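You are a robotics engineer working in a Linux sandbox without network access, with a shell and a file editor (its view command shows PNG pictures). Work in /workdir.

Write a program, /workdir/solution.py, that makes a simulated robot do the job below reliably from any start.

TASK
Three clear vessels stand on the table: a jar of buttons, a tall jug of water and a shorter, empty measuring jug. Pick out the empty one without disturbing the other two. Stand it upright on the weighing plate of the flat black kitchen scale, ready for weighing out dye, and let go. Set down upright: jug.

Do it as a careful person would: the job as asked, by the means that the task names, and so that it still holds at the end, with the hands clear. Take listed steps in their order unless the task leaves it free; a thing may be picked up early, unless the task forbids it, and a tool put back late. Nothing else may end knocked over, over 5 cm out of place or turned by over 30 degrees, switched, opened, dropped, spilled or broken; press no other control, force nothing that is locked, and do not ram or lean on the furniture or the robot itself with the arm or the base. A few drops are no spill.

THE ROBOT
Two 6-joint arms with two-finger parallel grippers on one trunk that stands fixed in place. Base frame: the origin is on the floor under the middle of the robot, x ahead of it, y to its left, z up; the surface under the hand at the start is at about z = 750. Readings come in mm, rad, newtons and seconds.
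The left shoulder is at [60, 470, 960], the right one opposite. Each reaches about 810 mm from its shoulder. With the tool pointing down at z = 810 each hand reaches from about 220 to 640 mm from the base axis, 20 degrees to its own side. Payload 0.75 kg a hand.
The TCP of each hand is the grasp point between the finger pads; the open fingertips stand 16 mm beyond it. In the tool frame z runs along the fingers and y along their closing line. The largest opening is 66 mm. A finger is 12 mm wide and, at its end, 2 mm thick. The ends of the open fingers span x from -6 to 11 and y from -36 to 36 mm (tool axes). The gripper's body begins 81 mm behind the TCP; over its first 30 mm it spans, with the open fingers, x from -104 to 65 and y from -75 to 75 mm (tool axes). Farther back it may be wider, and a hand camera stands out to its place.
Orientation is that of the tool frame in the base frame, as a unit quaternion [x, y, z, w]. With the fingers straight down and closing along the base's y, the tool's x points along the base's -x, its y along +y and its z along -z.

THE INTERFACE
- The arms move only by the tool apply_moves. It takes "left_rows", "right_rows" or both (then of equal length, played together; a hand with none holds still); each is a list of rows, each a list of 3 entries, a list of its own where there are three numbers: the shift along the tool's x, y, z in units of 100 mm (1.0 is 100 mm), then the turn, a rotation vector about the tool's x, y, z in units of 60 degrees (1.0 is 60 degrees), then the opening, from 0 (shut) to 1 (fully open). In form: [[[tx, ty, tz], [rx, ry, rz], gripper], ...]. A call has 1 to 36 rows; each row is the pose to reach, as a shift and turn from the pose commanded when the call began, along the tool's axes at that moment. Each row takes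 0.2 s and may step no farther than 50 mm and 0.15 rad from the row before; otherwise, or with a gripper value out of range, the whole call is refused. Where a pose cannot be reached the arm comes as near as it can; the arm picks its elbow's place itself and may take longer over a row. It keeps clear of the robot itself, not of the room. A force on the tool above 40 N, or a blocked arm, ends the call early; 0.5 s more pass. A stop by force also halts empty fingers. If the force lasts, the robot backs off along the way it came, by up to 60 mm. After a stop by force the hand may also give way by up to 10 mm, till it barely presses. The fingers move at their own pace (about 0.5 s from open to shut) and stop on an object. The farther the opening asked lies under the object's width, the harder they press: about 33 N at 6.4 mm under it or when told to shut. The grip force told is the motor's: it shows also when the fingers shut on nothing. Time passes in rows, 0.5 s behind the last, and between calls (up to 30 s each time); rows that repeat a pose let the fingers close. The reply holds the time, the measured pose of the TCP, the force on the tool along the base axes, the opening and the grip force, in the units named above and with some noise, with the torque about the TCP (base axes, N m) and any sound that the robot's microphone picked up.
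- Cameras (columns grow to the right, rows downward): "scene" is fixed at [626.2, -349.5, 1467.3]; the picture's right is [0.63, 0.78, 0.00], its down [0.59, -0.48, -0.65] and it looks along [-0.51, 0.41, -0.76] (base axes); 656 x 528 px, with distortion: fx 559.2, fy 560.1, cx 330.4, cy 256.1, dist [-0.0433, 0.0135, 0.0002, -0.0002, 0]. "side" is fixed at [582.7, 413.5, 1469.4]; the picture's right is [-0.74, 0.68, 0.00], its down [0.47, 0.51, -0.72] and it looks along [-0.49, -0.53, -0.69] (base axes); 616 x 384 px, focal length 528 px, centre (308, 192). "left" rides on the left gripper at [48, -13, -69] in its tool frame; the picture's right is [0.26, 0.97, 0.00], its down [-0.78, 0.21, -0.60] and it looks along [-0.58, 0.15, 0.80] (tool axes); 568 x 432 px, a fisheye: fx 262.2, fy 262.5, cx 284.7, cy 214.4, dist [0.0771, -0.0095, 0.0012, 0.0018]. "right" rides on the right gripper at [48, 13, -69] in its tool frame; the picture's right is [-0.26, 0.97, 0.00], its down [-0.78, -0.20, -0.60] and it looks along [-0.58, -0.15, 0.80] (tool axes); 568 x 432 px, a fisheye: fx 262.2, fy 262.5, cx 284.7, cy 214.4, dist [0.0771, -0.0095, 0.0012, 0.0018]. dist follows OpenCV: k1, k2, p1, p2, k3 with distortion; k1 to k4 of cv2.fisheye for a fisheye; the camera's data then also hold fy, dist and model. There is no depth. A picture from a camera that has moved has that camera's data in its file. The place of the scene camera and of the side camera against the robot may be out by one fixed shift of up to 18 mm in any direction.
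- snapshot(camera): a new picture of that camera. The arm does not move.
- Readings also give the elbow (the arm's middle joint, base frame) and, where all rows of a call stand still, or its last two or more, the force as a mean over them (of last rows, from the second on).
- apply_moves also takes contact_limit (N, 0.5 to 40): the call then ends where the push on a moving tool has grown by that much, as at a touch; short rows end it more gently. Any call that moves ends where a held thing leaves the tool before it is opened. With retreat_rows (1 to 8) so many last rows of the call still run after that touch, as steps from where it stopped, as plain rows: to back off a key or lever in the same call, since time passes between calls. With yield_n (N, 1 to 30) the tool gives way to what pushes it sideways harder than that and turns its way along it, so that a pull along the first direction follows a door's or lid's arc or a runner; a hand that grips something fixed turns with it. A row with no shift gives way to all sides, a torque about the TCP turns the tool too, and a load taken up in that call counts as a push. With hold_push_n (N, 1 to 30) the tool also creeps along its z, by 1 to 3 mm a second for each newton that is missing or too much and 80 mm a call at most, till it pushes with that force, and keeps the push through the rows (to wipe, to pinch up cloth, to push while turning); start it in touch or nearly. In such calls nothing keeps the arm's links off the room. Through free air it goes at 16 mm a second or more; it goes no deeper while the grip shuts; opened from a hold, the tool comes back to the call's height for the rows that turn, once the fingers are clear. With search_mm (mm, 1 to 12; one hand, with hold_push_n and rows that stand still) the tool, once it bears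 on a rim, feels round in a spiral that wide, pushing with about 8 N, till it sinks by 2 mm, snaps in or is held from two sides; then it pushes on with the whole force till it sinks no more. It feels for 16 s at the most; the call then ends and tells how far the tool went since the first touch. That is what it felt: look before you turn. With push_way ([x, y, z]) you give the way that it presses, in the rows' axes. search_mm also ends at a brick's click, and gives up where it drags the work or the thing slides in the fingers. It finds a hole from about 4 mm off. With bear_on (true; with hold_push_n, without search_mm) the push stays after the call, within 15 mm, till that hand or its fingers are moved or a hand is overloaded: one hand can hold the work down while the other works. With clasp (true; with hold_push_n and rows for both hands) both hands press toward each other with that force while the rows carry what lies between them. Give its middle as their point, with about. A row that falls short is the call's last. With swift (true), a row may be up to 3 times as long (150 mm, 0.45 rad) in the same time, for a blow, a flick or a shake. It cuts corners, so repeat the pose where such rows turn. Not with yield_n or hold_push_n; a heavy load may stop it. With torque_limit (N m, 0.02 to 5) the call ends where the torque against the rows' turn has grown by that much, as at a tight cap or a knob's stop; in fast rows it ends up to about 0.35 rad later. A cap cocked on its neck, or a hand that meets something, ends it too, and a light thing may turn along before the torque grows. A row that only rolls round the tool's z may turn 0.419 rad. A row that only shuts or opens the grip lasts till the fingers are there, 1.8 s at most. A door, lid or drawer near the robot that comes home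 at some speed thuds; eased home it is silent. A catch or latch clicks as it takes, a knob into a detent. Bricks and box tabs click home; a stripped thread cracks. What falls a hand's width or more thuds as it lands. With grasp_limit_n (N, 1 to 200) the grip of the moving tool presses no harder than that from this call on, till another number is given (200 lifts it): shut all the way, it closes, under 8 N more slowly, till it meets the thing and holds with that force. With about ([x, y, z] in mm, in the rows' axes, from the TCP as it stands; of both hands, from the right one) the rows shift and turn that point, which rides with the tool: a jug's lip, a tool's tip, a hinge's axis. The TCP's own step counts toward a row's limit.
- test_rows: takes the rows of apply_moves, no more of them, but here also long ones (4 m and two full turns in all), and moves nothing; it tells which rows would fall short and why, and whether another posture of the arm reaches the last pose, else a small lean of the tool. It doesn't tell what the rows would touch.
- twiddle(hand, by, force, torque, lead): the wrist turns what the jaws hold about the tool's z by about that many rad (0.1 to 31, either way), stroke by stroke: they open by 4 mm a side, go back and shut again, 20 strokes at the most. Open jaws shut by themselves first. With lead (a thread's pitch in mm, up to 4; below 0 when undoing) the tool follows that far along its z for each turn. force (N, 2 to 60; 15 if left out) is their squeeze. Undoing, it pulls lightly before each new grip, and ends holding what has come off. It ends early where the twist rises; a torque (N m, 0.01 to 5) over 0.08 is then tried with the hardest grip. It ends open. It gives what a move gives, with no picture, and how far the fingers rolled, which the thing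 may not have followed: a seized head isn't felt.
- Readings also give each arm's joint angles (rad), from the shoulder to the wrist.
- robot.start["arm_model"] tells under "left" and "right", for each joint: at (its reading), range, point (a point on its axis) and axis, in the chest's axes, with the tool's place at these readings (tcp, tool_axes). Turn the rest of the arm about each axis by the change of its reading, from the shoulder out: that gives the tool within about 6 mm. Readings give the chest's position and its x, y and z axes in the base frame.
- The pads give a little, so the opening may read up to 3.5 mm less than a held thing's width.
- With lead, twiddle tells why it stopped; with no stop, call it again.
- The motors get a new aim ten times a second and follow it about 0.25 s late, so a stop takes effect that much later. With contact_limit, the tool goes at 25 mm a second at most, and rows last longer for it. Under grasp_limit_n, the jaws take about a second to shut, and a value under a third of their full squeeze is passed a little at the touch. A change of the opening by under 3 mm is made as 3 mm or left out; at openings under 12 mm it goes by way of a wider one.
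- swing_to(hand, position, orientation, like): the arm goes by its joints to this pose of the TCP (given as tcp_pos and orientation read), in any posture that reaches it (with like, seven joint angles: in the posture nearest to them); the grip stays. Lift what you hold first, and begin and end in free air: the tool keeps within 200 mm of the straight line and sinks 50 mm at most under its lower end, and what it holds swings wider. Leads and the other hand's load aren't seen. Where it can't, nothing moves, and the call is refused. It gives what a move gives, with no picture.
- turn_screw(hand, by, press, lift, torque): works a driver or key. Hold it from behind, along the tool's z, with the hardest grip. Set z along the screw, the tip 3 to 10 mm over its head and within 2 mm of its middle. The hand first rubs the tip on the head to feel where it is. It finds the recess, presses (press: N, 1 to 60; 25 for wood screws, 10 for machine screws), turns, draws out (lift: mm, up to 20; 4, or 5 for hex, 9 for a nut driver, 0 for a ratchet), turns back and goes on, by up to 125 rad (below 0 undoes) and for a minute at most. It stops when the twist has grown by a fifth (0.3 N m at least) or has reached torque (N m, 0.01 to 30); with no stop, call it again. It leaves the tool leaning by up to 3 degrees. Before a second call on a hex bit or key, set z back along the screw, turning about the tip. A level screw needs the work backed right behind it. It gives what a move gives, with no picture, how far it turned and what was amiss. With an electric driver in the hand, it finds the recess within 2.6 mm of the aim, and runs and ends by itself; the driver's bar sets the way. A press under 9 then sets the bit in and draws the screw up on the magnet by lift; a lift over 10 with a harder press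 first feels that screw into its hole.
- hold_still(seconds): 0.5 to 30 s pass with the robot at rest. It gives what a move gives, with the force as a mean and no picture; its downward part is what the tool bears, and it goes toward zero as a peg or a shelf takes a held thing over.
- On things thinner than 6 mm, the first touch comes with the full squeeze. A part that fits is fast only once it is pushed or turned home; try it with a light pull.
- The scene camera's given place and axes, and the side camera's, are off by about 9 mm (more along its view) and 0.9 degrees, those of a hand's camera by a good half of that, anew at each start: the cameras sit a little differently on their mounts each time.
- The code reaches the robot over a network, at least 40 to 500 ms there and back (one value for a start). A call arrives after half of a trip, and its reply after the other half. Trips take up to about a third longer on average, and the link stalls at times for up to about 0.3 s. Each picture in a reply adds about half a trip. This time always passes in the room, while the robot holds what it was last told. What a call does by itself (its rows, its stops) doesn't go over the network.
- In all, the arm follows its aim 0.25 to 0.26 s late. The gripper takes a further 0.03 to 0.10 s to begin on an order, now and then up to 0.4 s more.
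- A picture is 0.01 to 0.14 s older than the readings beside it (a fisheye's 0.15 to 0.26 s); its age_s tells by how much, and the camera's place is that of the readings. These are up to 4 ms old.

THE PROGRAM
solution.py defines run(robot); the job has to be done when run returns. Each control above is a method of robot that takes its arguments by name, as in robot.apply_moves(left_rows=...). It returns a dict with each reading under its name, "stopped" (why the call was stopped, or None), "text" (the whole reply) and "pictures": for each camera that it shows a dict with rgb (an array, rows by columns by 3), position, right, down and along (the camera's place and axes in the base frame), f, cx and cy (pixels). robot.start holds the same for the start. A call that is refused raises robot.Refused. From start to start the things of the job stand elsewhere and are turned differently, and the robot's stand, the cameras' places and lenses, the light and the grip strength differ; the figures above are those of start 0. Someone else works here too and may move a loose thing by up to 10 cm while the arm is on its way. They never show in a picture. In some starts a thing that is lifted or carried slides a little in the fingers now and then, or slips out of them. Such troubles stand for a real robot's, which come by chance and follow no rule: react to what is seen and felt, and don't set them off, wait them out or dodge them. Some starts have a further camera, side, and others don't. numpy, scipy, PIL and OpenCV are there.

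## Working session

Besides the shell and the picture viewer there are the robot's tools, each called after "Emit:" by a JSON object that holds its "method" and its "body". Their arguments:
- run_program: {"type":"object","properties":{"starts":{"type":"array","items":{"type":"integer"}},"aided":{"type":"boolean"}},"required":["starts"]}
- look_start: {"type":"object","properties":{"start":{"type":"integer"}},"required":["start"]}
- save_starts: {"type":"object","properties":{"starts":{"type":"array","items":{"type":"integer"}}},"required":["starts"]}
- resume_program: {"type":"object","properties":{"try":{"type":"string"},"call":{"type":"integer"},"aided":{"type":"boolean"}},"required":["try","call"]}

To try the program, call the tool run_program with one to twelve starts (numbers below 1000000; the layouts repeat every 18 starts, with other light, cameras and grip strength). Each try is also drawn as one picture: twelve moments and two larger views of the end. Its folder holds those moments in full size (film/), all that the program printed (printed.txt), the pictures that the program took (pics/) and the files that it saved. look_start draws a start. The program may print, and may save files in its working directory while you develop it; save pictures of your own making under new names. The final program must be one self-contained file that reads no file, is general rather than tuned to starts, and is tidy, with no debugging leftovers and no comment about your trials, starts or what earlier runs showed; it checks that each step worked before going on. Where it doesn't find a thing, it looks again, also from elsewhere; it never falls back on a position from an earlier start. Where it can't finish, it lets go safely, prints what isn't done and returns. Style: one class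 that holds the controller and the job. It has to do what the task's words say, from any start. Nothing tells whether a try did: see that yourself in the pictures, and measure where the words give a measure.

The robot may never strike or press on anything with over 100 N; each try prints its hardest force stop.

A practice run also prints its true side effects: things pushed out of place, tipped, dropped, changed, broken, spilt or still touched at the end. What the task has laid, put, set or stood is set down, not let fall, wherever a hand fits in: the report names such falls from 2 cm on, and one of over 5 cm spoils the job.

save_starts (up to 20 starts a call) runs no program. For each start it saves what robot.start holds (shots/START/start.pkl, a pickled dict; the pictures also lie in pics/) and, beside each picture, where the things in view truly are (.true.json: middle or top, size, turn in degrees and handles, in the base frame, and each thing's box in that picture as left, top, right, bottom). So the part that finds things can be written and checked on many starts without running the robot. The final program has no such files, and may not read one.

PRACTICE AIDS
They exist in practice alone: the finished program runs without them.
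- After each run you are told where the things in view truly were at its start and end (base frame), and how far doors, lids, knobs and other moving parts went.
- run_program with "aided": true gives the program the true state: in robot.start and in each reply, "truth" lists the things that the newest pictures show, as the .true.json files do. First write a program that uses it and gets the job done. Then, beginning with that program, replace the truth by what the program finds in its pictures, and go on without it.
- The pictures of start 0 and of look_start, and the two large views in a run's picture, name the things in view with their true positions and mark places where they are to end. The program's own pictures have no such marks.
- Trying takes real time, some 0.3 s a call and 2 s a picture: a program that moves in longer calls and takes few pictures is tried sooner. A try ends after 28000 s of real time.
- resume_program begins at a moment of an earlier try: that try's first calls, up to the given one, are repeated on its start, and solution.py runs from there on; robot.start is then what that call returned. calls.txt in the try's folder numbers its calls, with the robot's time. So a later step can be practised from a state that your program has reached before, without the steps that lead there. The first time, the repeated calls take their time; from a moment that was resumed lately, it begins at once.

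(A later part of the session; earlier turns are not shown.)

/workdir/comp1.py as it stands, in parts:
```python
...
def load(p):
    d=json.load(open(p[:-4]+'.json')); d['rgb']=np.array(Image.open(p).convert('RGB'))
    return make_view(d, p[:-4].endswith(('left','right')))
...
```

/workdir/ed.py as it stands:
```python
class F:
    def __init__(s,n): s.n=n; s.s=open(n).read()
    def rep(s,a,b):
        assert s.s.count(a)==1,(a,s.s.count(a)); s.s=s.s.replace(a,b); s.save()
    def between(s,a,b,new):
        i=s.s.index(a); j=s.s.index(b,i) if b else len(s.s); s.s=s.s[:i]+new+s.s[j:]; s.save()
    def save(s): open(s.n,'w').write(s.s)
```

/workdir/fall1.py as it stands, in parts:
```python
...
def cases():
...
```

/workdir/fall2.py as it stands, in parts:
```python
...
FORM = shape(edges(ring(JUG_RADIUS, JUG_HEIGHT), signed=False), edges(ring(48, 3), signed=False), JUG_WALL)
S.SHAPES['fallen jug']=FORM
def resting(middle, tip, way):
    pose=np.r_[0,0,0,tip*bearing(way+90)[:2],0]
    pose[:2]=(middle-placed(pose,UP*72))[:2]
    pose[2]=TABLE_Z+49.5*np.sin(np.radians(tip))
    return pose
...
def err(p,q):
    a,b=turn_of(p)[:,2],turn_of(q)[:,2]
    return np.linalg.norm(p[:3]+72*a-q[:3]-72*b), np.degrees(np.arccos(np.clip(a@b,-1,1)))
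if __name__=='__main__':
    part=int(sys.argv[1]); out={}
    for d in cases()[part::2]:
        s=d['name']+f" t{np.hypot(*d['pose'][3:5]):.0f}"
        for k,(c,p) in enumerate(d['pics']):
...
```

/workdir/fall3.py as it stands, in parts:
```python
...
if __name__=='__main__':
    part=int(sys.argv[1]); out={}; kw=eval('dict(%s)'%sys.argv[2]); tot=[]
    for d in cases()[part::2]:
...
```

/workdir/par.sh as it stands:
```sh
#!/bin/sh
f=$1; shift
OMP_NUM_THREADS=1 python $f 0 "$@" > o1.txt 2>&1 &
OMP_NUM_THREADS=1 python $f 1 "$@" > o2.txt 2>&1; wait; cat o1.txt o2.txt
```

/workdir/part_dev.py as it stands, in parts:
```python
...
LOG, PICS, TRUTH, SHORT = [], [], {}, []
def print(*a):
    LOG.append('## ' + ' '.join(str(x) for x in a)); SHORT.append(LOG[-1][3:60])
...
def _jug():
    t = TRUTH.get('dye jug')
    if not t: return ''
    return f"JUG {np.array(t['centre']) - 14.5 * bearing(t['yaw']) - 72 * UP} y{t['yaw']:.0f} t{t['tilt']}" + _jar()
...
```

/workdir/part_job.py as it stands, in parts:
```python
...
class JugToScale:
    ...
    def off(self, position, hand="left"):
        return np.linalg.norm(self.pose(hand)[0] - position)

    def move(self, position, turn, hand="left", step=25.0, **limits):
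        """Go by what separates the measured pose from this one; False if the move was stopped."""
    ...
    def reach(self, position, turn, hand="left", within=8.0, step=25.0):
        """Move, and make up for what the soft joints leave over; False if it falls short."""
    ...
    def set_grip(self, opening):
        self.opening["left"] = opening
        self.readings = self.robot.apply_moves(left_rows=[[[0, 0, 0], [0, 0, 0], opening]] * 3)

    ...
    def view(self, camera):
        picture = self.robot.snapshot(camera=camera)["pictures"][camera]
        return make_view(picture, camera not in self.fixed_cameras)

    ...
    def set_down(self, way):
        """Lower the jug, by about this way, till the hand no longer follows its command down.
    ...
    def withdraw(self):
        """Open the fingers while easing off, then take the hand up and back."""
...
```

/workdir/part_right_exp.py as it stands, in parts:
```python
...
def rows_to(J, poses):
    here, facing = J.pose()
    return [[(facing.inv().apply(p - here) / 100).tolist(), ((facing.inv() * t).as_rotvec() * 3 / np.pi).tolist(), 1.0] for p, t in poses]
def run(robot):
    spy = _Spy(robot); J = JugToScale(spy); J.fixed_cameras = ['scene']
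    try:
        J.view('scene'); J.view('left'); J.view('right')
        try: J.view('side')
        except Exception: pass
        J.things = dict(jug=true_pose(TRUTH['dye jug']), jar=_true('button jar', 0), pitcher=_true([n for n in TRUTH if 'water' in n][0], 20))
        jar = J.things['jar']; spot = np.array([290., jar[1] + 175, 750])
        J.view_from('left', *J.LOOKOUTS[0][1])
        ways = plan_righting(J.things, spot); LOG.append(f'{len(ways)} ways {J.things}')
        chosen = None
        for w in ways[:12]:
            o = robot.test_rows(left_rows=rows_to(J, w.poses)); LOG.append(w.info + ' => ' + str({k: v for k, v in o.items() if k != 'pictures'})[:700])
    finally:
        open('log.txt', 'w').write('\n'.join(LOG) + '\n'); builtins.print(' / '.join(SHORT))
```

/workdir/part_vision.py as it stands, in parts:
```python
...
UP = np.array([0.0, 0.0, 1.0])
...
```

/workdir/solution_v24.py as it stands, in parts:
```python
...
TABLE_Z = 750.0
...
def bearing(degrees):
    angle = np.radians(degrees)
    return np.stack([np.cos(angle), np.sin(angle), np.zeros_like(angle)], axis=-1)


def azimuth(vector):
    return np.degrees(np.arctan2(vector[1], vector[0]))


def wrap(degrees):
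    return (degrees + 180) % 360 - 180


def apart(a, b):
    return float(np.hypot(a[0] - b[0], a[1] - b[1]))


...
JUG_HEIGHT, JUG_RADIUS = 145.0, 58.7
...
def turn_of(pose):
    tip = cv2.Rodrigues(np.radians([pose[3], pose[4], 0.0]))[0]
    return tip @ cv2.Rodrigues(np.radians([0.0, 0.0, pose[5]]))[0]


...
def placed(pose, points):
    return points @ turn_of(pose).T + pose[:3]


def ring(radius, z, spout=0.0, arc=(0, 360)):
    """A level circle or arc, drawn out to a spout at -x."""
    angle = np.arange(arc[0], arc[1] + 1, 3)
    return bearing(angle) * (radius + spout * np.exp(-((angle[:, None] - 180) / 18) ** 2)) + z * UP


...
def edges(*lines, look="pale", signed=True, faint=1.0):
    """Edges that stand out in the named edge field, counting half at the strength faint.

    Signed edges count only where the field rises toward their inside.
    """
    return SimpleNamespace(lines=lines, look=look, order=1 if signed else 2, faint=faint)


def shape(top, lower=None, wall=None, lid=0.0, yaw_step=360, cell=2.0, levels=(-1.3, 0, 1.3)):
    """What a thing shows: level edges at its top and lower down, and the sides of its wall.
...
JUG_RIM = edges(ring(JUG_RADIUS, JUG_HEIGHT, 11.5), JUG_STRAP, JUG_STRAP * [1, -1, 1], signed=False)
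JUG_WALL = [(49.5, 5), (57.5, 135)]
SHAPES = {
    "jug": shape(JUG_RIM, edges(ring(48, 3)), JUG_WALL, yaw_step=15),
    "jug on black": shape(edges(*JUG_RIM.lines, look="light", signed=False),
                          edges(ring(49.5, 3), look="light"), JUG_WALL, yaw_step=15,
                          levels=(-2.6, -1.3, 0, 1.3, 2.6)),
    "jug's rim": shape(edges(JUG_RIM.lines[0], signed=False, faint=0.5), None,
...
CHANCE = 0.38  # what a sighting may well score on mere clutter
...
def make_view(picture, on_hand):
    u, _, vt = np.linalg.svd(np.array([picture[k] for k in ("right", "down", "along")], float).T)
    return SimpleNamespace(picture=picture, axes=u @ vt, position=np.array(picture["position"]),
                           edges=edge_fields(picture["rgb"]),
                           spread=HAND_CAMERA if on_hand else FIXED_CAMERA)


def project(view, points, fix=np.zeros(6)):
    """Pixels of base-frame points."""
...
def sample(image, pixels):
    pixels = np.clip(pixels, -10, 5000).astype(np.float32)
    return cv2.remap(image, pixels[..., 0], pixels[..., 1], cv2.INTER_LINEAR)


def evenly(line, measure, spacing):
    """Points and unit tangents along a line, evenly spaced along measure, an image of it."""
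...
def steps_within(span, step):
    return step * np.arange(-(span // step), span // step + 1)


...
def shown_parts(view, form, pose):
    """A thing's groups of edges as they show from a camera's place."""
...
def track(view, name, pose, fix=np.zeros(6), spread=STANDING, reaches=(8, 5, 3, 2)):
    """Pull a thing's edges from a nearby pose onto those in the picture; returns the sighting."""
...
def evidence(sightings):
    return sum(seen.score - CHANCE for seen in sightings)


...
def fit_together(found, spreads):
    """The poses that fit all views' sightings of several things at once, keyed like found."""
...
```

```bash
cd /workdir && python - <<'EOF'
from ed import F
f=F('part_right_exp.py')
f.between("        for w in ways[:12]:","    finally:",'''        for w in ways[:150]:
            o = robot.test_rows(left_rows=rows_to(J, w.poses)); t = o['text']
            LOG.append(w.info + f' at{w.poses[2][0].round()} => ' + t.replace('left hand would fall short: ', '').split('; another')[0][:80])
            if 'short' not in t: chosen = w; break
        if chosen:
            P = chosen.poses
            for p in P[:2]: LOG.append(str(J.reach(*p, within=12)))
            for _ in range(2):
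                if J.off(P[2][0]) > 5: J.move(*P[2], step=8, contact_limit=15)
            J.view('left'); J.view('scene'); J.set_grip(0.0)
            for p in P[3:5]: LOG.append(str(J.reach(*p, within=14, step=15))); J.view('scene')
            J.reach(P[5][0] + 40 * UP, P[5][1], within=10, step=15); J.view('scene')
            J.set_down(-40 * UP); J.view('scene'); J.withdraw(); J.view('scene')
        LOG.append('TRUE ' + _jug()); SHORT.append(LOG[-1])
''')
EOF
cat part_vision.py part_job.py part_dev.py part_right_exp.py > solution.py; python -c "import solution"
```

```text
(no output)
```

Emit:
{"method": "resume_program", "body": {"try": "021_start222", "call": 38, "aided": true}}

```text
start 222: the program ran to its end; ended at 162 s after 168 calls; force stops 0; side effects: none; picture: runs/023_start222/film.png
truly, at the start (base frame, mm): dye jug middle [335.0, 247.0, 822.0], turned 177.0 degrees; kitchen scale pan top [338.0, -140.0, 768.0], turned -90.0 degrees; lid middle [340.0, 40.0, 917.0], turned -90.0 degrees; button jar middle [340.0, 40.0, 832.0], turned -90.0 degrees; button middle [328.0, 19.0, 757.0], turned -160.0 degrees; kitchen scale middle [320.0, -140.0, 759.0], turned -90.0 degrees; water jug middle [364.0, 420.0, 855.0], turned 0.0 degrees; button middle [316.0, 40.0, 757.0], turned 150.0 degrees; button middle [352.0, 19.0, 757.0], turned -110.0 degrees; row counter reset key middle [459.0, 180.0, 771.0], slid to -0.0 (shut 0.0, open 2.0); button middle [328.0, 61.0, 757.0], turned 100.0 degrees; row counter count key middle [459.0, 214.0, 771.0], slid to -0.0 (shut 0.0, open 2.0); button middle [340.0, 40.0, 757.0], turned 0.0 degrees; button middle [352.0, 61.0, 757.0], turned 50.0 degrees; button middle [365.0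, 40.0, 757.0], turned -60.0 degrees; kitchen scale tare button middle [234.0, -195.0, 769.0], slid to -0.0 (shut 0.0, open 2.0)
truly, at the end (base frame, mm): dye jug middle [274.0, 205.0, 822.0], turned -176.0 degrees; kitchen scale pan top [338.0, -140.0, 768.0], turned -90.0 degrees; lid middle [340.0, 40.0, 917.0], turned -90.0 degrees; water jug middle [364.0, 420.0, 855.0], turned 0.0 degrees; button jar middle [340.0, 40.0, 832.0], turned -90.0 degrees; button middle [327.0, 61.0, 757.0], turned 100.0 degrees; button middle [315.0, 40.0, 757.0], turned 150.0 degrees; button middle [352.0, 61.0, 757.0], turned 50.0 degrees; button middle [340.0, 40.0, 757.0], turned 0.0 degrees; row counter count key middle [460.0, 213.0, 771.0], slid to -0.0 (shut 0.0, open 2.0); warp beam middle [533.0, -238.0, 764.0], turned to -0.0 degrees (shut 0.0, open -14.0); row counter reset key middle [461.0, 179.0, 771.0], slid to -0.0 (shut 0.0, open 2.0); button middle [328.0, 19.0, 757.0], turned -160.0 degrees; button middle [364.0, 40.0, 757.0], turned -60.0 degrees; button middle [352.0, 19.0, 757.0], turned -110.0 degrees; kitchen scale middle [320.0, -140.0, 759.0], turned -90.0 degrees
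truly, parts that move: row counter reset key slides from 0 (shut) to 2 (open) mm: -0 at the start, -0 to -0 on the way, -0 at the end; row counter count key slides from 0 (shut) to 2 (open) mm: -0 at the start, -0 to -0 on the way, -0 at the end; kitchen scale tare button slides from 0 (shut) to 2 (open) mm: -0 at the start, -0 to -0 on the way, -0 at the end; warp beam turns from 0 (shut) to -14 (open) degrees: -0 at the start, -0 to -0 on the way, -0 at the end
TRUE JUG [288.5 206.  750. ] y-176 t0
```

```bash
cd /workdir && grep -c '=>' runs/023_start222/log.txt; grep '=>' runs/023_start222/log.txt | awk '{k=$2 $3 $4} !s[k]++' | cut -c1-170 | sed 's/the arm would meet the robot.s body/BODY/'| head -40; grep '=>' runs/023_start222/log.txt | tail -1; grep -A100 -m1 '^[0-9.]* l reach' runs/023_start222/log.txt | cut -c1-190
```

```text
134
c131 h140 t20 f180 s0 off10 gaps[ 27.  48. 109.] reach525 bend76 odd63 at[283. 180. 848.] => row 2, 3 (row 2: BODY; short by 7.0 mm and 0.0
c171 h160 t35 f180 s0 off30 gaps[ 30.  24. 109.] reach523 bend74 odd56 at[279. 193. 830.] => row 3, 5 (row 3: BODY; short by 9.0 mm and 0.0
c178 h150 t20 f180 s0 off20 gaps[ 23.  31. 109.] reach516 bend75 odd59 at[281. 187. 841.] => row 2, 3 (row 2: BODY; short by 7.0 mm and 0.0
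c278 h130 t20 f180 s0 off0 gaps[ 18.  67. 109.] reach533 bend78 odd68 at[285. 173. 854.] => row 2, 3 (row 2: BODY; short by 10.0 mm and 0.0
c396 h170 t50 f180 s-30 off40 gaps[37. 53. 71.] reach554 bend64 odd71 at[276. 198. 816.] => row 5, 6 (row 5: joint 5 at its end (1 is at the shoulder); short by 28.0 mm a
c408 h170 t35 f180 s-30 off40 gaps[22. 55. 71.] reach544 bend67 odd56 at[277. 196. 821.] => row 3, 5 (row 3: BODY; short by 22.0 mm and 0.0
c425 h160 t50 f180 s0 off30 gaps[ 15.  29. 109.] reach531 bend73 odd70 at[278. 196. 826.] => row 5, 6 (row 5: joint 5 at its end (1 is at the shoulder); short by 25.0 mm 
c433 h160 t20 f180 s-30 off30 gaps[14. 67. 71.] reach533 bend77 odd57 at[279. 191. 833.] => row 2, 3 (row 2: BODY; short by 8.0 mm and 0.0 
c441 h150 t35 f180 s0 off20 gaps[ 12.  40. 109.] reach535 bend81 odd55 at[280. 189. 839.] => row 5 (row 5: joint 5 at its end (1 is at the shoulder); short by 9.0 mm and 
c470 h120 t20 f180 s0 off10 gaps[ 13.  47. 109.] reach540 bend78 odd74 at[288. 165. 859.] => row 2, 3 (row 2: BODY; short by 14.0 mm and 0.
c616 h110 t20 f180 s0 off20 gaps[ 10.  26. 109.] reach545 bend78 odd80 at[290. 156. 862.] => row 2, 3 (row 2: BODY; short by 20.0 mm and 0.
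c626 h90 t-35 f180 s0 off40 gaps[ 22.  27. 109.] reach455 bend45 odd102 at[297. 127. 860.] => row 2, 3 (row 2: BODY; short by 11.0 mm and 0
c659 h100 t-20 f180 s0 off30 gaps[ 11.  47. 109.] reach476 bend43 odd94 at[294. 139. 863.] => row 2, 3 (row 2: BODY; short by 22.0 mm and 0
c660 h90 t-35 f0 s-30 off40 gaps[22. 47. 71.] reach503 bend56 odd104 at[297. 127. 860.] => row 1, 2, 3, 4, 5 (row 1: joint 6 at its end (1 is at the shoulder); short by 1
c683 h100 t-35 f180 s-30 off30 gaps[12. 51. 71.] reach488 bend57 odd99 at[295. 136. 863.] => row 2, 3 (row 2: BODY; short by 24.0 mm and 0.
c708 h90 t-20 f180 s0 off40 gaps[ 17.  52. 109.] reach488 bend47 odd98 at[297. 130. 861.] => row 2, 3 (row 2: BODY; short by 18.0 mm and 0.
c714 h90 t-50 f0 s-60 off40 gaps[19. 31. 58.] reach533 bend34 odd96 at[298. 122. 859.] => row 1, 2, 3, 4 (row 1: joint 6 at its end (1 is at the shoulder); short by 5.0 m
c725 h100 t-50 f0 s-60 off30 gaps[13. 39. 58.] reach518 bend37 odd105 at[296. 131. 862.] => row 1, 2, 3, 4, 5 (row 1: joint 6 at its end (1 is at the shoulder); short by 
c736 h180 t50 f180 s-30 off50 gaps[32. 44. 71.] reach543 bend54 odd70 at[276. 199. 807.] => row 5, 6 (row 5: joint 5 at its end (1 is at the shoulder); short by 22.0 mm a
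c753 h100 t20 f180 s30 off30 gaps[  9.  67. 153.] reach533 bend78 odd87 at[293. 146. 863.] => row 2, 3 (row 2: BODY; short by 29.0 mm and 0
c756 h90 t-50 f180 s-30 off40 gaps[19. 32. 71.] reach482 bend34 odd108 at[298. 122. 859.] => row 2, 3 (row 2: BODY; short by 9.0 mm and 0.0
c771 h100 t-50 f180 s-60 off30 gaps[13. 39. 58.] reach518 bend37 odd112 at[296. 131. 862.] => row 2, 3 (row 2: BODY; short by 26.0 mm and 0
c789 h100 t-35 f0 s-60 off30 gaps[12. 43. 58.] reach531 bend57 odd111 at[295. 136. 863.] => row 1, 2, 3, 4, 5 (row 1: joint 6 at its end (1 is at the shoulder); short by 
c819 h90 t-20 f0 s-30 off40 gaps[17. 54. 71.] reach521 bend60 odd111 at[297. 130. 861.] => row 1, 2, 3, 4, 5 (row 1: joint 6 at its end (1 is at the shoulder); short by 1
c828 h130 t20 f0 s0 off0 gaps[ 25.  46. 109.] reach533 bend78 odd164 at[285. 173. 854.] => row 1, 2, 3, 4, 5 (row 1: joint 6 at its end (1 is at the shoulder); short by 3
c837 h120 t20 f0 s0 off10 gaps[ 20.  48. 109.] reach540 bend78 odd157 at[288. 165. 859.] => row 1, 2, 3, 4, 5 (row 1: joint 6 at its end (1 is at the shoulder); short by 
c850 h100 t-20 f0 s-30 off30 gaps[11. 35. 71.] reach511 bend56 odd119 at[294. 139. 863.] => row 1, 2, 3, 4, 5 (row 1: joint 6 at its end (1 is at the shoulder); short by 
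c872 h110 t-20 f180 s0 off20 gaps[  5.  45. 109.] reach464 bend39 odd90 at[292. 149. 863.] => row 2, 3 (row 2: BODY; short by 33.0 mm and 0
c887 h160 t50 f0 s-30 off30 gaps[43. 55. 71.] reach561 bend73 odd163 at[278. 196. 826.] => row 1, 2, 3, 4, 5, 6 (row 1: joint 6 at its end (1 is at the shoulder); short b
c925 h110 t20 f0 s0 off20 gaps[ 15.  53. 109.] reach545 bend78 odd150 at[290. 156. 862.] => row 1, 2, 3, 4, 5 (row 1: joint 6 at its end (1 is at the shoulder); short by 
c938 h130 t35 f0 s0 off0 gaps[ 23.  66. 109.] reach552 bend93 odd172 at[285. 176. 853.] => row 1, 2, 3, 4, 5 (row 1: joint 6 at its end (1 is at the shoulder); short by 3
c939 h170 t20 f180 s-30 off40 gaps[ 5. 48. 71.] reach525 bend73 odd56 at[278. 195. 824.] => row 2, 3 (row 2: BODY; short by 6.0 mm and 0.0 
c943 h180 t35 f180 s-30 off50 gaps[14. 40. 71.] reach535 bend61 odd55 at[276. 197. 811.] => row 3, 5 (row 3: BODY; short by 36.0 mm and 0.0
c953 h150 t50 f0 s-30 off20 gaps[34. 44. 71.] reach566 bend83 odd169 at[279. 192. 835.] => row 1, 2, 3, 4, 5, 6 (row 1: joint 6 at its end (1 is at the shoulder); short b
c958 h140 t35 f0 s0 off10 gaps[ 37.  55. 109.] reach544 bend88 odd178 at[282. 183. 846.] => row 1, 2, 3, 4, 5, 6 (row 1: joint 6 at its end (1 is at the shoulder); short 
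c975 h150 t35 f0 s-30 off20 gaps[30. 65. 71.] reach558 bend81 odd175 at[280. 189. 839.] => row 1, 2, 3, 4, 5 (row 1: joint 6 at its end (1 is at the shoulder); short by 3
c975 h140 t20 f0 s0 off10 gaps[ 20.  47. 109.] reach525 bend76 odd171 at[283. 180. 848.] => row 1, 2, 3, 4, 5, 6 (row 1: joint 6 at its end (1 is at the shoulder); short 
c1041 h160 t35 f0 s-30 off30 gaps[19. 66. 71.] reach552 bend74 odd169 at[279. 193. 830.] => row 1, 2, 3, 4, 5 (row 1: joint 6 at its end (1 is at the shoulder); short by 
c1096 h170 t50 f0 s-60 off40 gaps[35. 28. 58.] reach569 bend64 odd157 at[276. 198. 816.] => row 3, 5, 6 (row 3: BODY; short by 8.0 mm and 0
c1105 h140 t50 f0 s0 off10 gaps[ 16.  53. 109.] reach555 bend92 odd174 at[281. 187. 844.] => row 1, 2, 3, 4, 5, 6 (row 1: joint 6 at its end (1 is at the shoulder); short
c1289 h150 t35 f180 s60 off20 gaps[ 12.   4. 152.] reach498 bend67 odd78 at[280. 189. 839.] => every row is in reach
117.6 l reach n12 [ 230.  149. 1110.] e[-0.5 -1.   0.1] r[-0.8  0.6  0.2] F[ 1. -1.  4.] w65.9 g0.2 q[ 0.2  1.4 -0.9  2.   1.1] JUG [333.  152.1 726. ] y106 t86 
True
120.6 l reach n11 [230. 149. 877.] e[1.7 1.5 1.7] r[ 0.2 -0.5 -0.3] F[-1. -4.  5.] w65.9 g0.0 q[ 0.6  1.8 -0.8  1.6  1.6] JUG [333.  152.1 726. ] y106 t86 
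True
124.7 l  n11 [280. 189. 839.] e[-1.9 -0.3 -0.2] r[ 0.2 -0.2 -0.1] F[-0. -6.  6.] w65.9 g0.0 q[ 0.6  1.9 -0.9  1.4  1.6] JUG [333.  152.1 726. ] y106 t86 
   pic 5 left JUG [333.  152.1 726. ] y106 t86
   pic 6 scene JUG [333.  152.1 726. ] y106 t86
127.3 l set_grip n3 [278. 188. 839.] e[0.8 0.9 0. ] r[-0.3 -0.2  0.3] F[-1. -1.  5.] w7.4 g33.0 q[ 0.6  1.9 -0.9  1.4  1.6] JUG [333.  151.1 726. ] y106 t86 
132.1 l reach n20 [ 280.  189. 1110.] e[  0.8  -5.  -18.1] r[ 2.7  1.5 -0.4] F[  0.   1. -11.] w6.4 g33.5 q[ 0.2  1.6 -0.9  1.9  1. ] JUG [326.8 146.  973. ] y105 t79 
133.4 l reach n3 [ 280.  189. 1110.] e[0.3 0.6 0. ] r[ 0.1  0.3 -0.2] F[  0.  -0. -11.] w6.4 g32.8 q[ 0.1  1.6 -0.9  1.9  1. ] JUG [328.  150.1 993. ] y106 t80 
True
   pic 7 scene JUG [328.  150.1 994. ] y106 t80
138.4 l reach n19 [ 254.  258. 1110.] e[5.7 2.3 4.8] r[-1.5 -0.3  0.7] F[14. -7.  4.] w6.3 g33.0 q[-0.1  1.7  0.6  1.9  1. ] JUG [290.4 211.  999. ] y-172 t7 
True
   pic 8 scene JUG [290.4 211.  999. ] y-172 t7
142.7 l reach n15 [254. 258. 907.] e[-0.1 -1.1  9.2] r[-0.7 -1.5  0.2] F[ 3. -0.  6.] w6.2 g33.2 q[0.  2.2 0.6 1.3 0.7] JUG [282.4 209.5 800. ] y-174 t7 
   pic 9 scene JUG [282.4 209.5 800. ] y-174 t7
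144.6 l set_down n3 [254. 257. 906.] e[-0.1 -0.4  0. ] r[-0.  -0.  -0.1] F[ 4. -0.  6.] w6.2 g32.3 q[0.1 2.2 0.6 1.2 0.7] JUG [282.4 209.5 790. ] y-174 t7 
146.0 l set_down n3 [254. 257. 896.] e[ 0.1 -0.3  0.3] r[-0.1 -0.  -0.2] F[ 4. -0.  6.] w6.2 g32.4 q[0.1 2.2 0.6 1.2 0.7] JUG [282.4 209.5 781. ] y-174 t7 
147.3 l set_down n3 [254. 257. 888.] e[-0.8  0.  -0.6] r[-0.1 -0.  -0.2] F[ 3. -1.  6.] w6.2 g32.7 q[0.1 2.2 0.6 1.2 0.6] JUG [281.4 209.5 772. ] y-174 t7 
148.5 l set_down n2 [254. 257. 883.] e[-0.5 -0.5 -0.4] r[0.  0.4 0.1] F[ 1. -2.  5.] w6.2 g32.6 q[0.1 2.2 0.6 1.2 0.6] JUG [281.4 209.5 767. ] y-174 t7 
149.8 l set_down n2 [254. 257. 879.] e[ 1.  -0.8  0.1] r[0.  0.2 0.2] F[ 2. -1.  6.] w6.2 g33.2 q[0.1 2.2 0.6 1.2 0.6] JUG [282.4 209.5 763. ] y-174 t7 
151.0 l set_down n2 [254. 257. 875.] e[-0.3  0.7 -0.3] r[-0.  -0.5 -0. ] F[ 4. -2.  4.] w6.2 g32.9 q[0.1 2.2 0.6 1.2 0.6] JUG [282.4 210.5 759. ] y-174 t7 
152.2 l set_down n2 [254. 257. 871.] e[-0.5  0.5  0.6] r[ 0.  -0.1  0. ] F[-2.  3.  8.] w6.2 g32.9 q[0.2 2.2 0.6 1.1 0.6] JUG [281.4 210.5 755. ] y-174 t7 
153.5 l set_down n2 [254. 257. 867.] e[0.  0.1 4. ] r[-0.1  0.   0.3] F[-7.  6. 18.] w6.2 g32.7 q[0.2 2.2 0.6 1.1 0.6] JUG [282.4 210.5 755. ] y-174 t7 
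154.7 l set_down n2 [254. 257. 867.] e[ 0.8 -1.8  4. ] r[-0.7 -0.1  0.5] F[-6.  7. 26.] w6.3 g33.4 q[0.2 2.2 0.6 1.1 0.6] JUG [283.4 208.8 755. ] y-173 t6 
155.9 l set_down n2 [254. 257. 867.] e[ 0.9 -1.9  3.9] r[-0.9 -0.2  0.3] F[-8.  9. 31.] w6.3 g32.8 q[0.2 2.2 0.6 1.1 0.6] JUG [283.4 208.8 755. ] y-173 t6 
   pic 10 scene JUG [283.4 208.8 755. ] y-173 t6
158.0 l withdraw n4 [254. 255. 883.] e[ -4.9   4.8 -20. ] r[ 1.9  1.9 -0.9] F[ 0.  1. -7.] w65.9 g0.1 q[0.2 2.2 0.6 1.2 0.6] JUG [288.5 206.  750. ] y-176 t0 
160.0 l withdraw.reach n6 [254. 255. 931.] e[-1.4  0.2 -3.7] r[ 0.3  0.5 -0.3] F[ -1.  -0. -10.] w65.9 g0.1 q[0.  2.1 0.6 1.3 0.7] JUG [288.5 206.  750. ] y-176 t0 
161.8 l withdraw.reach n5 [211. 230. 996.] e[ 1.2  0.9 -1.4] r[ 0.4 -0.4  0.2] F[  0.   1. -10.] w65.9 g0.0 q[-0.2  2.1  0.6  1.4  1. ] JUG [288.5 206.  750. ] y-176 t0 
   pic 11 scene JUG [288.5 206.  750. ] y-176 t0
TRUE JUG [288.5 206.  750. ] y-176 t0
```

View /workdir/runs/023_start222/film.png

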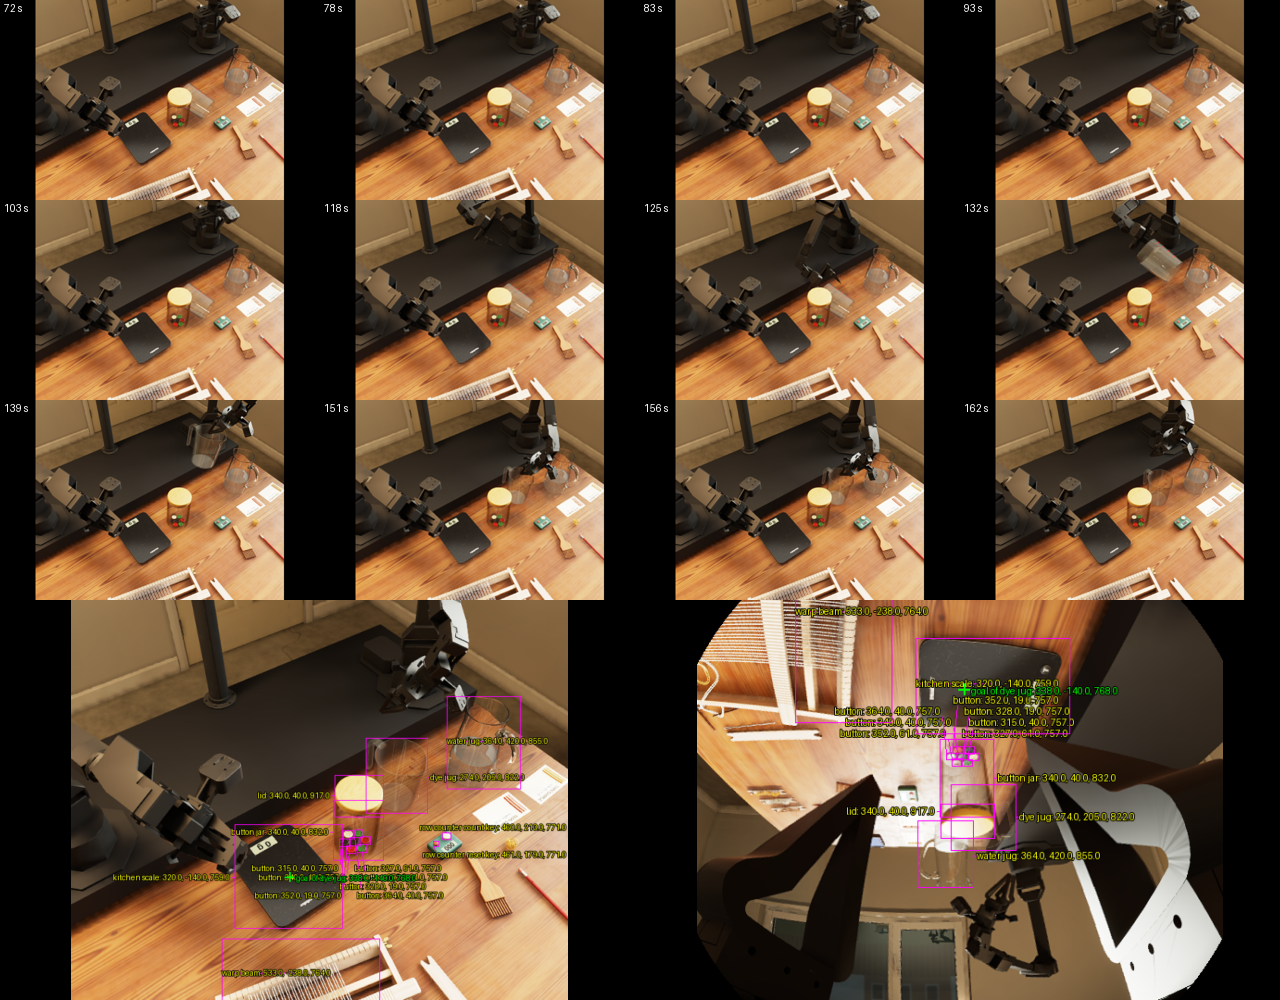

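```bash
cd /workdir && cat > fall5.py <<'EOF'
import sys, time, os
from fall1 import *
from fall2 import err, resting
import solution_v24 as S
kw=dict(tip=3,z=1,bar=2,nv=5,seeds=6,groups=3,hw=1,foot=False); kw.update(eval('dict(%s)'%(sys.argv[2] if len(sys.argv)>2 else '')))
FALLEN=np.array([200,200,kw['z'],kw['tip'],kw['tip'],10])
def settled(pose):
    tip=np.hypot(*pose[3:5]); rest=86 if tip>60 else tip
    return np.r_[pose[:2],TABLE_Z+49.5*np.sin(np.radians(rest)),pose[3:5]*rest/tip,pose[5]]
JARS={'222':(340,40,344,420),'226':(400,100,404,480),'229':(340,40,344,420),'230':(400,100,404,480),'232':(400,40,404,420),'233':(340,40,344,420),'217':(340,-20,344,360),'218':(340,40,344,420),'219':(340,-20,344,360),'220':(340,40,344,420),'221':(400,100,404,480),'126':(340,40,344,420)}
CONE=shape(edges(ring(JUG_RADIUS,JUG_HEIGHT),signed=False), edges(ring(48,3),signed=kw['foot']), JUG_WALL)
bars={1:[np.array([(97,y,130),(97,y,40)]) for y in(-9,9)],2:[np.array([(x,y,130),(x,y,40)]) for x,y in((94,-10),(101,10),(94,10),(101,-10))],3:[np.array([(x,0,130),(x,0,40)]) for x in(93,101)]}[kw['bar']]
S.SHAPES['cone']=CONE
S.SHAPES['fallen jug']=shape(edges(*JUG_RIM.lines,*bars,signed=False),CONE.lower,JUG_WALL)
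def search_fallen(view, near, taken):
    grid=np.dstack(np.meshgrid(*[steps_within(170,5)]*2,0)).reshape(-1,1,3)
    for t in taken: grid=grid[np.linalg.norm((near+grid[:,0])[:,:2]-t[:2],axis=1)>90]
    slopes=cv2.GaussianBlur(view.edges['pale'],(0,0),1.5)
    found=[]
    for tip,way in [(t,w) for t in (12,24,36,86) for w in np.arange(0,360,8/np.sin(np.radians(t)))]:
        pose=resting(near,tip,way)
        sc=[]; middle=project(view,placed(pose,72*UP)+grid)
        for part in shown_parts(view,CONE,pose):
            for line in part.lines:
                pixels=project(view,placed(pose,evenly(line,line,14)[0])+grid)
                along=np.gradient(pixels,axis=1); slope=sample(slopes,pixels)
                size=np.linalg.norm(slope,axis=2)+1e-6
                c=(along*slope).sum(axis=2)/size/(np.linalg.norm(along,axis=2)+1e-9)
                inward=((middle-pixels)*slope).sum(axis=2)>0
                sc.append(((1-c*c)**8*size/(size+1)*np.where(inward,1,0.3)))
        sc=sum(np.log(s.mean(axis=1)+0.03)*s.shape[1] for s in sc)/sum(s.shape[1] for s in sc); sc=np.exp(sc)
        found.append((sc.max(),pose+np.r_[grid[sc.argmax(),0],0,0,0]))
    found.sort(key=lambda f:-f[0])
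    return found
def handle_err(p,q): return np.degrees(np.arccos(np.clip(turn_of(p)[:,0]@turn_of(q)[:,0],-1,1)))
if __name__=='__main__':
    S.upright=settled
    part=int(sys.argv[1]); cf=f'seeds{part}.pkl'; O=pickle.load(open(cf,'rb')) if os.path.exists(cf) else {}
    for d in cases()[part::2]:
        views=[make_view(p,c in('left','right')) for c,p in d['pics']][:kw['nv']]
        j=np.array(JARS[d['name'][-3:]],float); taken=[j[:2],j[2:]]
        by=[]; t=time.time()
        for k,v in enumerate(views):
            if (d['name'],k) not in O: O[d['name'],k]=search_fallen(v,d['lost'],taken)
            f=[track(v,'cone',pose,spread=FALLEN) for _,pose in O[d['name'],k][:kw['seeds']]]
            by.append(sorted([s for s in f if s.score>CHANCE],key=score_of,reverse=True))
        groups=[[s for f in by for s in [s for s in f if apart(s.pose,lead.pose)<55 and np.linalg.norm(s.pose[3:5]-lead.pose[3:5])<30][:1]] for f in by for lead in f]
        groups.sort(key=evidence,reverse=True); top=[]
        for g in groups:
            if len(top)<kw['groups'] and not any(id(s) in [id(x) for h in top for x in h] for s in g): top.append(g)
        s=d['name'][-3:]+f" t{np.hypot(*d['pose'][3:5]):.0f}"
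        for g in top:
            T=max(([track(x.view,'fallen jug',np.r_[x.pose[:5],yaw],x.fix,FALLEN,reaches=(5,3,2)) for x in g] for yaw in range(0,360,15)),key=evidence)
            T.sort(key=score_of,reverse=True)
            P=fit_together({'jug':T},{'jug':FALLEN})['jug']
            s+=f" | n{len(g)} {evidence(g):.2f}->{evidence(T):.2f} e%.0f/%.0f"%err(P,d['pose'])+f" h{handle_err(P,d['pose']):.0f}"
            if g is top[0]: s+=f" rim{(placed(P,145*UP)-placed(d['pose'],145*UP)).round()}"
        print(s,f'{time.time()-t:.0f}s',flush=True)
    pickle.dump(O,open(cf,'wb'))
EOF
grep -h "^TRUE\|find.* jar" runs/020_start2{17,18,19,20,21}/log.txt | awk '!s[substr($0,20,22)]++' | head -0; ./par.sh fall5.py; echo; ./par.sh fall5.py "bar=3"; echo;  ./par.sh fall5.py "bar=1"
```

```text
222 t86 | n4 0.90->0.83 e24/2 h19 rim[-21.  10.   5.] | n3 0.49->0.41 e38/172 h89 | n1 0.20->0.17 e124/93 h53 29s
229 t37 | n4 0.64->0.83 e9/1 h1 rim[-6.  6. -0.] | n1 0.12->0.08 e128/56 h64 | n1 0.03->0.02 e46/67 h60 29s
232 t86 | n3 0.47->0.56 e30/177 h98 rim[-125.   16.  -11.] | n2 0.34->0.42 e14/0 h0 33s
217 t14 | n2 0.23->0.30 e10/1 h5 rim[9. 1. 1.] | n1 0.03->0.07 e198/76 h110 | n1 0.01->0.04 e24/89 h95 26s
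219 t16 | n2 0.28->0.25 e41/23 h124 rim[ -9. -36.  -5.] | n2 0.18->0.16 e38/2 h18 | n1 0.10->0.08 e204/11 h137 25s
221 t86 | n2 0.56->0.49 e19/1 h17 rim[-18.  -2.  -2.] | n2 0.32->0.31 e22/174 h77 | n1 0.21->0.21 e251/95 h64 27s
226 t86 | n4 0.64->0.76 e18/0 h81 rim[-16.  -6.   0.] | n3 0.31->0.43 e47/174 h87 | n1 0.04->0.04 e94/88 h106 28s
230 t86 | n4 0.38->0.45 e65/5 h7 rim[-43.  45.   9.] | n2 0.13->0.16 e23/173 h146 | n1 0.13->0.11 e99/81 h81 28s
233 t86 | n4 0.60->0.67 e17/0 h7 rim[16. -5. -1.] | n1 0.12->0.09 e14/95 h76 | n2 0.10->0.11 e98/72 h92 29s
218 t86 | n1 0.20->0.12 e195/46 h68 rim[-192.   15.  -17.] | n1 0.14->0.16 e245/80 h60 | n1 0.10->0.13 e272/90 h93 26s
220 t86 | n2 0.34->0.47 e8/1 h79 rim[ 6. -5.  2.] | n1 0.15->0.12 e135/109 h86 | n1 0.08->0.20 e21/173 h43 25s
126 t24 | n3 0.48->0.37 e38/12 h4 rim[-13.  20.  -6.] | n2 0.28->0.21 e65/13 h13 | n2 0.22->0.15 e128/41 h111 30s

222 t86 | n4 0.90->1.02 e18/2 h58 rim[-16.   4.   5.] | n3 0.49->0.58 e77/171 h110 | n1 0.20->0.23 e124/94 h166 5s
229 t37 | n4 0.64->0.96 e11/1 h8 rim[ 3. 10. -0.] | n1 0.12->0.15 e128/56 h61 | n1 0.03->0.05 e44/67 h56 4s
232 t86 | n3 0.47->0.54 e25/177 h102 rim[-126.    9.  -11.] | n2 0.34->0.41 e10/0 h15 3s
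217 t14 | n2 0.23->0.26 e11/1 h10 rim[9. 4. 1.] | n1 0.03->0.07 e200/76 h109 | n1 0.01->0.07 e23/88 h93 3s
219 t16 | n2 0.28->0.25 e41/23 h125 rim[ -9. -36.  -5.] | n2 0.18->0.24 e56/3 h23 | n1 0.10->0.09 e204/11 h137 3s
221 t86 | n2 0.56->0.54 e17/1 h53 rim[-16.  -1.  -1.] | n2 0.32->0.37 e17/174 h46 | n1 0.21->0.28 e255/95 h114 4s
226 t86 | n4 0.64->0.87 e14/1 h91 rim[-13.  -2.  -1.] | n3 0.31->0.45 e53/177 h145 | n1 0.04->0.09 e87/88 h106 5s
230 t86 | n4 0.38->0.62 e8/6 h156 rim[-0.  2. 11.] | n2 0.13->0.22 e62/173 h159 | n1 0.13->0.18 e97/81 h55 5s
233 t86 | n4 0.60->0.77 e9/1 h8 rim[ 7.  5. -2.] | n1 0.12->0.16 e12/95 h73 | n2 0.10->0.11 e97/72 h90 5s
218 t86 | n1 0.20->0.19 e189/46 h32 rim[-187.   13.  -17.] | n1 0.14->0.19 e246/79 h137 | n1 0.10->0.18 e272/89 h93 2s
220 t86 | n2 0.34->0.46 e24/2 h142 rim[ 21. -12.   5.] | n1 0.15->0.12 e136/109 h86 | n1 0.08->0.17 e16/174 h39 3s
126 t24 | n3 0.48->0.43 e40/12 h4 rim[-13.  22.  -6.] | n2 0.28->0.26 e66/13 h13 | n2 0.22->0.15 e125/41 h88 4s

222 t86 | n4 0.90->0.89 e20/2 h51 rim[-18.   6.   6.] | n3 0.49->0.42 e39/172 h88 | n1 0.20->0.19 e126/93 h170 5s
229 t37 | n4 0.64->0.86 e11/1 h1 rim[-9.  4. -0.] | n1 0.12->0.11 e129/58 h62 | n1 0.03->0.00 e45/64 h147 4s
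232 t86 | n3 0.47->0.52 e25/177 h98 rim[-124.    7.  -11.] | n2 0.34->0.40 e5/0 h1 4s
217 t14 | n2 0.23->0.34 e11/1 h5 rim[10. -3.  1.] | n1 0.03->0.08 e196/75 h101 | n1 0.01->0.04 e24/89 h95 3s
219 t16 | n2 0.28->0.27 e41/23 h125 rim[ -9. -36.  -5.] | n2 0.18->0.17 e39/2 h18 | n1 0.10->0.08 e202/11 h23 3s
221 t86 | n2 0.56->0.52 e20/1 h7 rim[-19.  -1.  -1.] | n2 0.32->0.31 e21/174 h76 | n1 0.21->0.21 e255/94 h89 3s
226 t86 | n4 0.64->0.81 e10/0 h2 rim[-10.  -0.  -0.] | n3 0.31->0.38 e53/176 h70 | n1 0.04->0.05 e87/88 h106 5s
230 t86 | n4 0.38->0.58 e48/5 h9 rim[-29.  33.   9.] | n2 0.13->0.18 e21/173 h145 | n1 0.13->0.12 e99/81 h81 5s
233 t86 | n4 0.60->0.78 e9/0 h7 rim[ 9.  1. -1.] | n1 0.12->0.11 e13/95 h69 | n2 0.10->0.13 e98/72 h92 5s
218 t86 | n1 0.20->0.15 e195/46 h147 rim[-192.   16.  -17.] | n1 0.14->0.16 e245/80 h60 | n1 0.10->0.15 e272/89 h93 2s
220 t86 | n2 0.34->0.42 e8/1 h78 rim[ 7. -5.  2.] | n1 0.15->0.13 e137/109 h86 | n1 0.08->0.16 e19/173 h43 2s
126 t24 | n3 0.48->0.44 e38/12 h4 rim[-13.  20.  -6.] | n2 0.28->0.24 e65/13 h13 | n2 0.22->0.15 e128/41 h111 4s
```

```bash
cd /workdir && cat > fall6.py <<'EOF'
import sys, time, os
from fall1 import *
from fall2 import err, resting
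from fall5 import JARS, settled, handle_err
import solution_v24 as S
kw=dict(tip=3,z=1,nv=5,ch=0.25,win=11,blur=1.5,wrong=0.3,pw=8,faint=1,ht=3); kw.update(eval('dict(%s)'%(sys.argv[2] if len(sys.argv)>2 else '')))
FALLEN=np.array([200,200,kw['z'],kw['tip'],kw['tip'],10])
CONE=shape(edges(ring(JUG_RADIUS,JUG_HEIGHT),signed=False), edges(ring(48,3),signed=False), JUG_WALL)
S.SHAPES['cone']=CONE; S.upright=settled
def outline_fit(view, pose, lines, inside, shifts, fix=np.zeros(6)):
    middle=project(view,placed(pose,inside)+shifts,fix); sc=[]
    for line in lines:
        pixels=project(view,placed(pose,evenly(line,line,14)[0])+shifts,fix)
        along=np.gradient(pixels,axis=1); slope=sample(view.soft,pixels)
        size=np.linalg.norm(slope,axis=2)+1e-6
        c=(along*slope).sum(axis=2)/size/(np.linalg.norm(along,axis=2)+1e-9)
        inward=((middle-pixels)*slope).sum(axis=2)>0
        sc.append(((1-c*c)**kw['pw']*size/(size+kw['faint'])*np.where(inward,1,kw['wrong'])))
    return np.exp(sum(np.log(s.mean(axis=1)+0.03)*s.shape[1] for s in sc)/sum(s.shape[1] for s in sc))
HYP=[(t,w) for t in (12,24,36,86) for w in np.arange(0,360,8/np.sin(np.radians(t)))]
GRID=np.dstack(np.meshgrid(*[steps_within(170,5)]*2,0))
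def maps_of(view, near):
    out=[]
    for tip,way in HYP:
        pose=resting(near,tip,way)
        lines=[l for p in shown_parts(view,CONE,pose) for l in p.lines]
        out.append(outline_fit(view,pose,lines,72*UP,GRID.reshape(-1,1,3)).reshape(GRID.shape[:2]))
    return np.array(out,np.float32)
def handle_fit(seen, yaw):
    pose=np.r_[seen.pose[:5],yaw]; bar=np.array([(97,0,45),(97,0,130)])
    eye=(seen.view.position-pose[:3])@turn_of(pose)-bar[0]
    side=bearing(azimuth(eye)+90); side=side*(np.abs(side)@[3.5,10,0])
    sh=np.linspace(-1,1,5)[:,None,None]*kw['ht']*(turn_of(pose)@side/np.linalg.norm(side))
    return outline_fit(seen.view,pose,[bar+side,bar-side],bar[0],sh,seen.fix).max()
if __name__=='__main__':
    part=int(sys.argv[1]); cf=f"maps{part}_{kw['blur']}_{kw['wrong']}_{kw['pw']}_{kw['faint']}.pkl"; O=pickle.load(open(cf,'rb')) if os.path.exists(cf) else {}
    for d in cases()[part::2]:
        views=[make_view(p,c in('left','right')) for c,p in d['pics']][:kw['nv']]
        j=np.array(JARS[d['name'][-3:]],float); taken=[j[:2],j[2:]]; near=d['lost']
        t=time.time(); M=[]
        for k,v in enumerate(views):
            v.soft=cv2.GaussianBlur(v.edges['pale'],(0,0),kw['blur'])
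            if (d['name'],k) not in O: O[d['name'],k]=maps_of(v,near)
            m=O[d['name'],k].copy()
            for q in taken: m[:,np.linalg.norm((near+GRID)[...,:2]-q,axis=2)<85]=0
            M.append(m)
        W=kw['win']; win=cv2.getStructuringElement(cv2.MORPH_ELLIPSE,(W,W))
        total=sum(np.maximum(np.array([cv2.dilate(l,win) for l in m])-kw['ch'],0) for m in M)
        h,i,jj=np.unravel_index(total.argmax(),total.shape)
        pose=resting(near,*HYP[h]); seen=[]; raw=[]
        close=np.linalg.norm(GRID-GRID[i,jj],axis=2)<=W*2.5
        for v,m in zip(views,M):
            a=np.unravel_index((m[h]*close).argmax(),close.shape); raw.append(m[h][a])
            if m[h][a]>kw['ch']+0.05: seen.append(track(v,'cone',pose+np.r_[GRID[a],0,0,0],spread=FALLEN))
        ax=turn_of(d['pose'])[:,2]; ok=np.array([np.degrees(np.arccos(min(1,turn_of(resting(near,*q))[:,2]@ax)))<25 for q in HYP])
        far=np.linalg.norm((near+GRID-d['pose'][:3]-72*ax)[...,:2],axis=2)>70
        wrong=max(total[~ok].max(),total[:,far].max())
        s=d['name'][-3:]+f" t{np.hypot(*d['pose'][3:5]):.0f} tot {total.max():.2f} wrong {wrong:.2f} hyp {HYP[h][0]} raw {np.round(np.array(raw)*100)} tr {np.round([x.score*100 for x in seen])}"
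        seen=sorted([x for x in seen if x.score>CHANCE],key=score_of,reverse=True)
        if seen:
            yaws=np.arange(0,360,5); H=np.array([[handle_fit(x,y) for y in yaws] for x in seen])
            H=gaussian_filter1d(np.maximum(H-0.2,0).sum(axis=0),1,mode='wrap')
            P=fit_together({'jug':seen},{'jug':FALLEN})['jug']; P[5]=yaws[H.argmax()]
            s+=f" e%.0f/%.0f"%err(P,d['pose'])+f" h{handle_err(P,d['pose']):.0f} {H.max():.2f}/{H[np.abs(wrap(yaws-P[5]))>35].max():.2f} rim{(placed(P,145*UP)-placed(d['pose'],145*UP)).round()}"
        print(s,f'{time.time()-t:.0f}s',flush=True)
    pickle.dump(O,open(cf,'wb'))
EOF
./par.sh fall6.py; echo; ./par.sh fall6.py "ch=0.3"
```

```text
222 t86 tot 0.95 wrong 0.31 hyp 86 raw [49. 57. 15. 35. 54.] tr [58. 69. 45. 69.] e21/2 h2 1.20/0.40 rim[-16.  11.   5.] 24s
229 t37 tot 0.71 wrong 0.23 hyp 36 raw [54. 45. 16. 41. 31.] tr [52. 54. 53. 55.] e20/1 h169 0.39/0.37 rim[-13.  14.   1.] 25s
232 t86 tot 0.74 wrong 0.44 hyp 86 raw [49. 46. 14. 33. 45.] tr [32. 38. 48. 56.] e8/1 h1 0.72/0.37 rim[ 8.  2. -0.] 24s
217 t14 tot 0.24 wrong 0.07 hyp 12 raw [20. 22. 19. 42. 31.] tr [58. 40.] e12/1 h4 0.64/0.12 rim[10.  5.  1.] 25s
219 t16 tot 0.19 wrong 0.13 hyp 12 raw [36. 30. 14. 14. 28.] tr [44. 42.] e33/1 h39 0.11/0.07 rim[-28.  15.  -0.] 29s
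221 t86 tot 0.49 wrong 0.24 hyp 86 raw [12. 11. 21. 45. 54.] tr [58. 65.] e18/1 h3 0.71/0.61 rim[-17.  -3.   1.] 28s
226 t86 tot 0.79 wrong 0.36 hyp 86 raw [55. 45. 17. 43. 36.] tr [52. 58. 51. 55.] e16/1 h71 1.17/0.86 rim[-16.  -2.   3.] 23s
230 t86 tot 0.54 wrong 0.26 hyp 86 raw [43. 34. 18. 43. 34.] tr [36. 45. 30. 50.] e11/2 h6 0.33/0.31 rim[ -1. -12.   4.] 24s
233 t86 tot 0.78 wrong 0.25 hyp 86 raw [38. 35. 13. 58. 47.] tr [50. 50. 56. 51.] e4/1 h3 1.15/0.55 rim[ 1.  4. -1.] 24s
218 t86 tot 0.13 wrong 0.13 hyp 36 raw [38. 14.  8. 20. 12.] tr [44.] e140/89 h45 0.05/0.03 rim[-224.   23.   52.] 25s
220 t86 tot 0.30 wrong 0.17 hyp 86 raw [17. 16. 17. 37. 43.] tr [45. 65.] e12/1 h80 0.61/0.51 rim[-9. -4. -0.] 28s
126 t24 tot 0.17 wrong 0.09 hyp 24 raw [21. 42. 18. 13. 24.] tr [58.] e6/5 h171 0.00/0.00 rim[-1. -0.  2.] 28s

222 t86 tot 0.75 wrong 0.16 hyp 86 raw [49. 57. 15. 35. 54.] tr [58. 69. 45. 69.] e21/2 h2 1.20/0.40 rim[-16.  11.   5.] 0s
229 t37 tot 0.51 wrong 0.10 hyp 36 raw [54. 42. 16. 45. 24.] tr [50. 52. 51.] e28/1 h169 0.38/0.35 rim[-27.   7.   0.] 0s
232 t86 tot 0.54 wrong 0.29 hyp 86 raw [49. 46. 14. 33. 45.] tr [32. 38. 56.] e11/1 h111 0.31/0.27 rim[ 0. -9. -1.] 0s
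217 t14 tot 0.14 wrong 0.02 hyp 12 raw [20. 22. 19. 42. 31.] tr [58.] e28/0 h1 0.42/0.12 rim[22. 16.  0.] 0s
219 t16 tot 0.08 wrong 0.08 hyp 36 raw [13. 11. 12. 38. 17.] tr [52.] e62/23 h152 0.09/0.04 rim[ -8. -59.  -6.] 0s
221 t86 tot 0.39 wrong 0.14 hyp 86 raw [12. 11. 21. 45. 54.] tr [58. 65.] e18/1 h3 0.71/0.61 rim[-17.  -3.   1.] 0s
226 t86 tot 0.59 wrong 0.16 hyp 86 raw [55. 45. 17. 43. 36.] tr [52. 58. 51. 55.] e16/1 h71 1.17/0.86 rim[-16.  -2.   3.] 0s
230 t86 tot 0.34 wrong 0.14 hyp 86 raw [43. 34. 18. 43. 34.] tr [36. 30.] 0s
233 t86 tot 0.58 wrong 0.12 hyp 86 raw [38. 35. 13. 58. 47.] tr [50. 56. 51.] e11/1 h3 0.82/0.42 rim[ 8.  7. -2.] 0s
218 t86 tot 0.08 wrong 0.08 hyp 36 raw [38. 14.  8. 20. 12.] tr [44.] e140/89 h45 0.05/0.03 rim[-224.   23.   52.] 0s
220 t86 tot 0.20 wrong 0.09 hyp 86 raw [17. 16. 17. 37. 43.] tr [45. 65.] e12/1 h80 0.61/0.51 rim[-9. -4. -0.] 0s
126 t24 tot 0.12 wrong 0.04 hyp 24 raw [21. 42. 18. 13. 24.] tr [58.] e6/5 h171 0.00/0.00 rim[-1. -0.  2.] 0s
```

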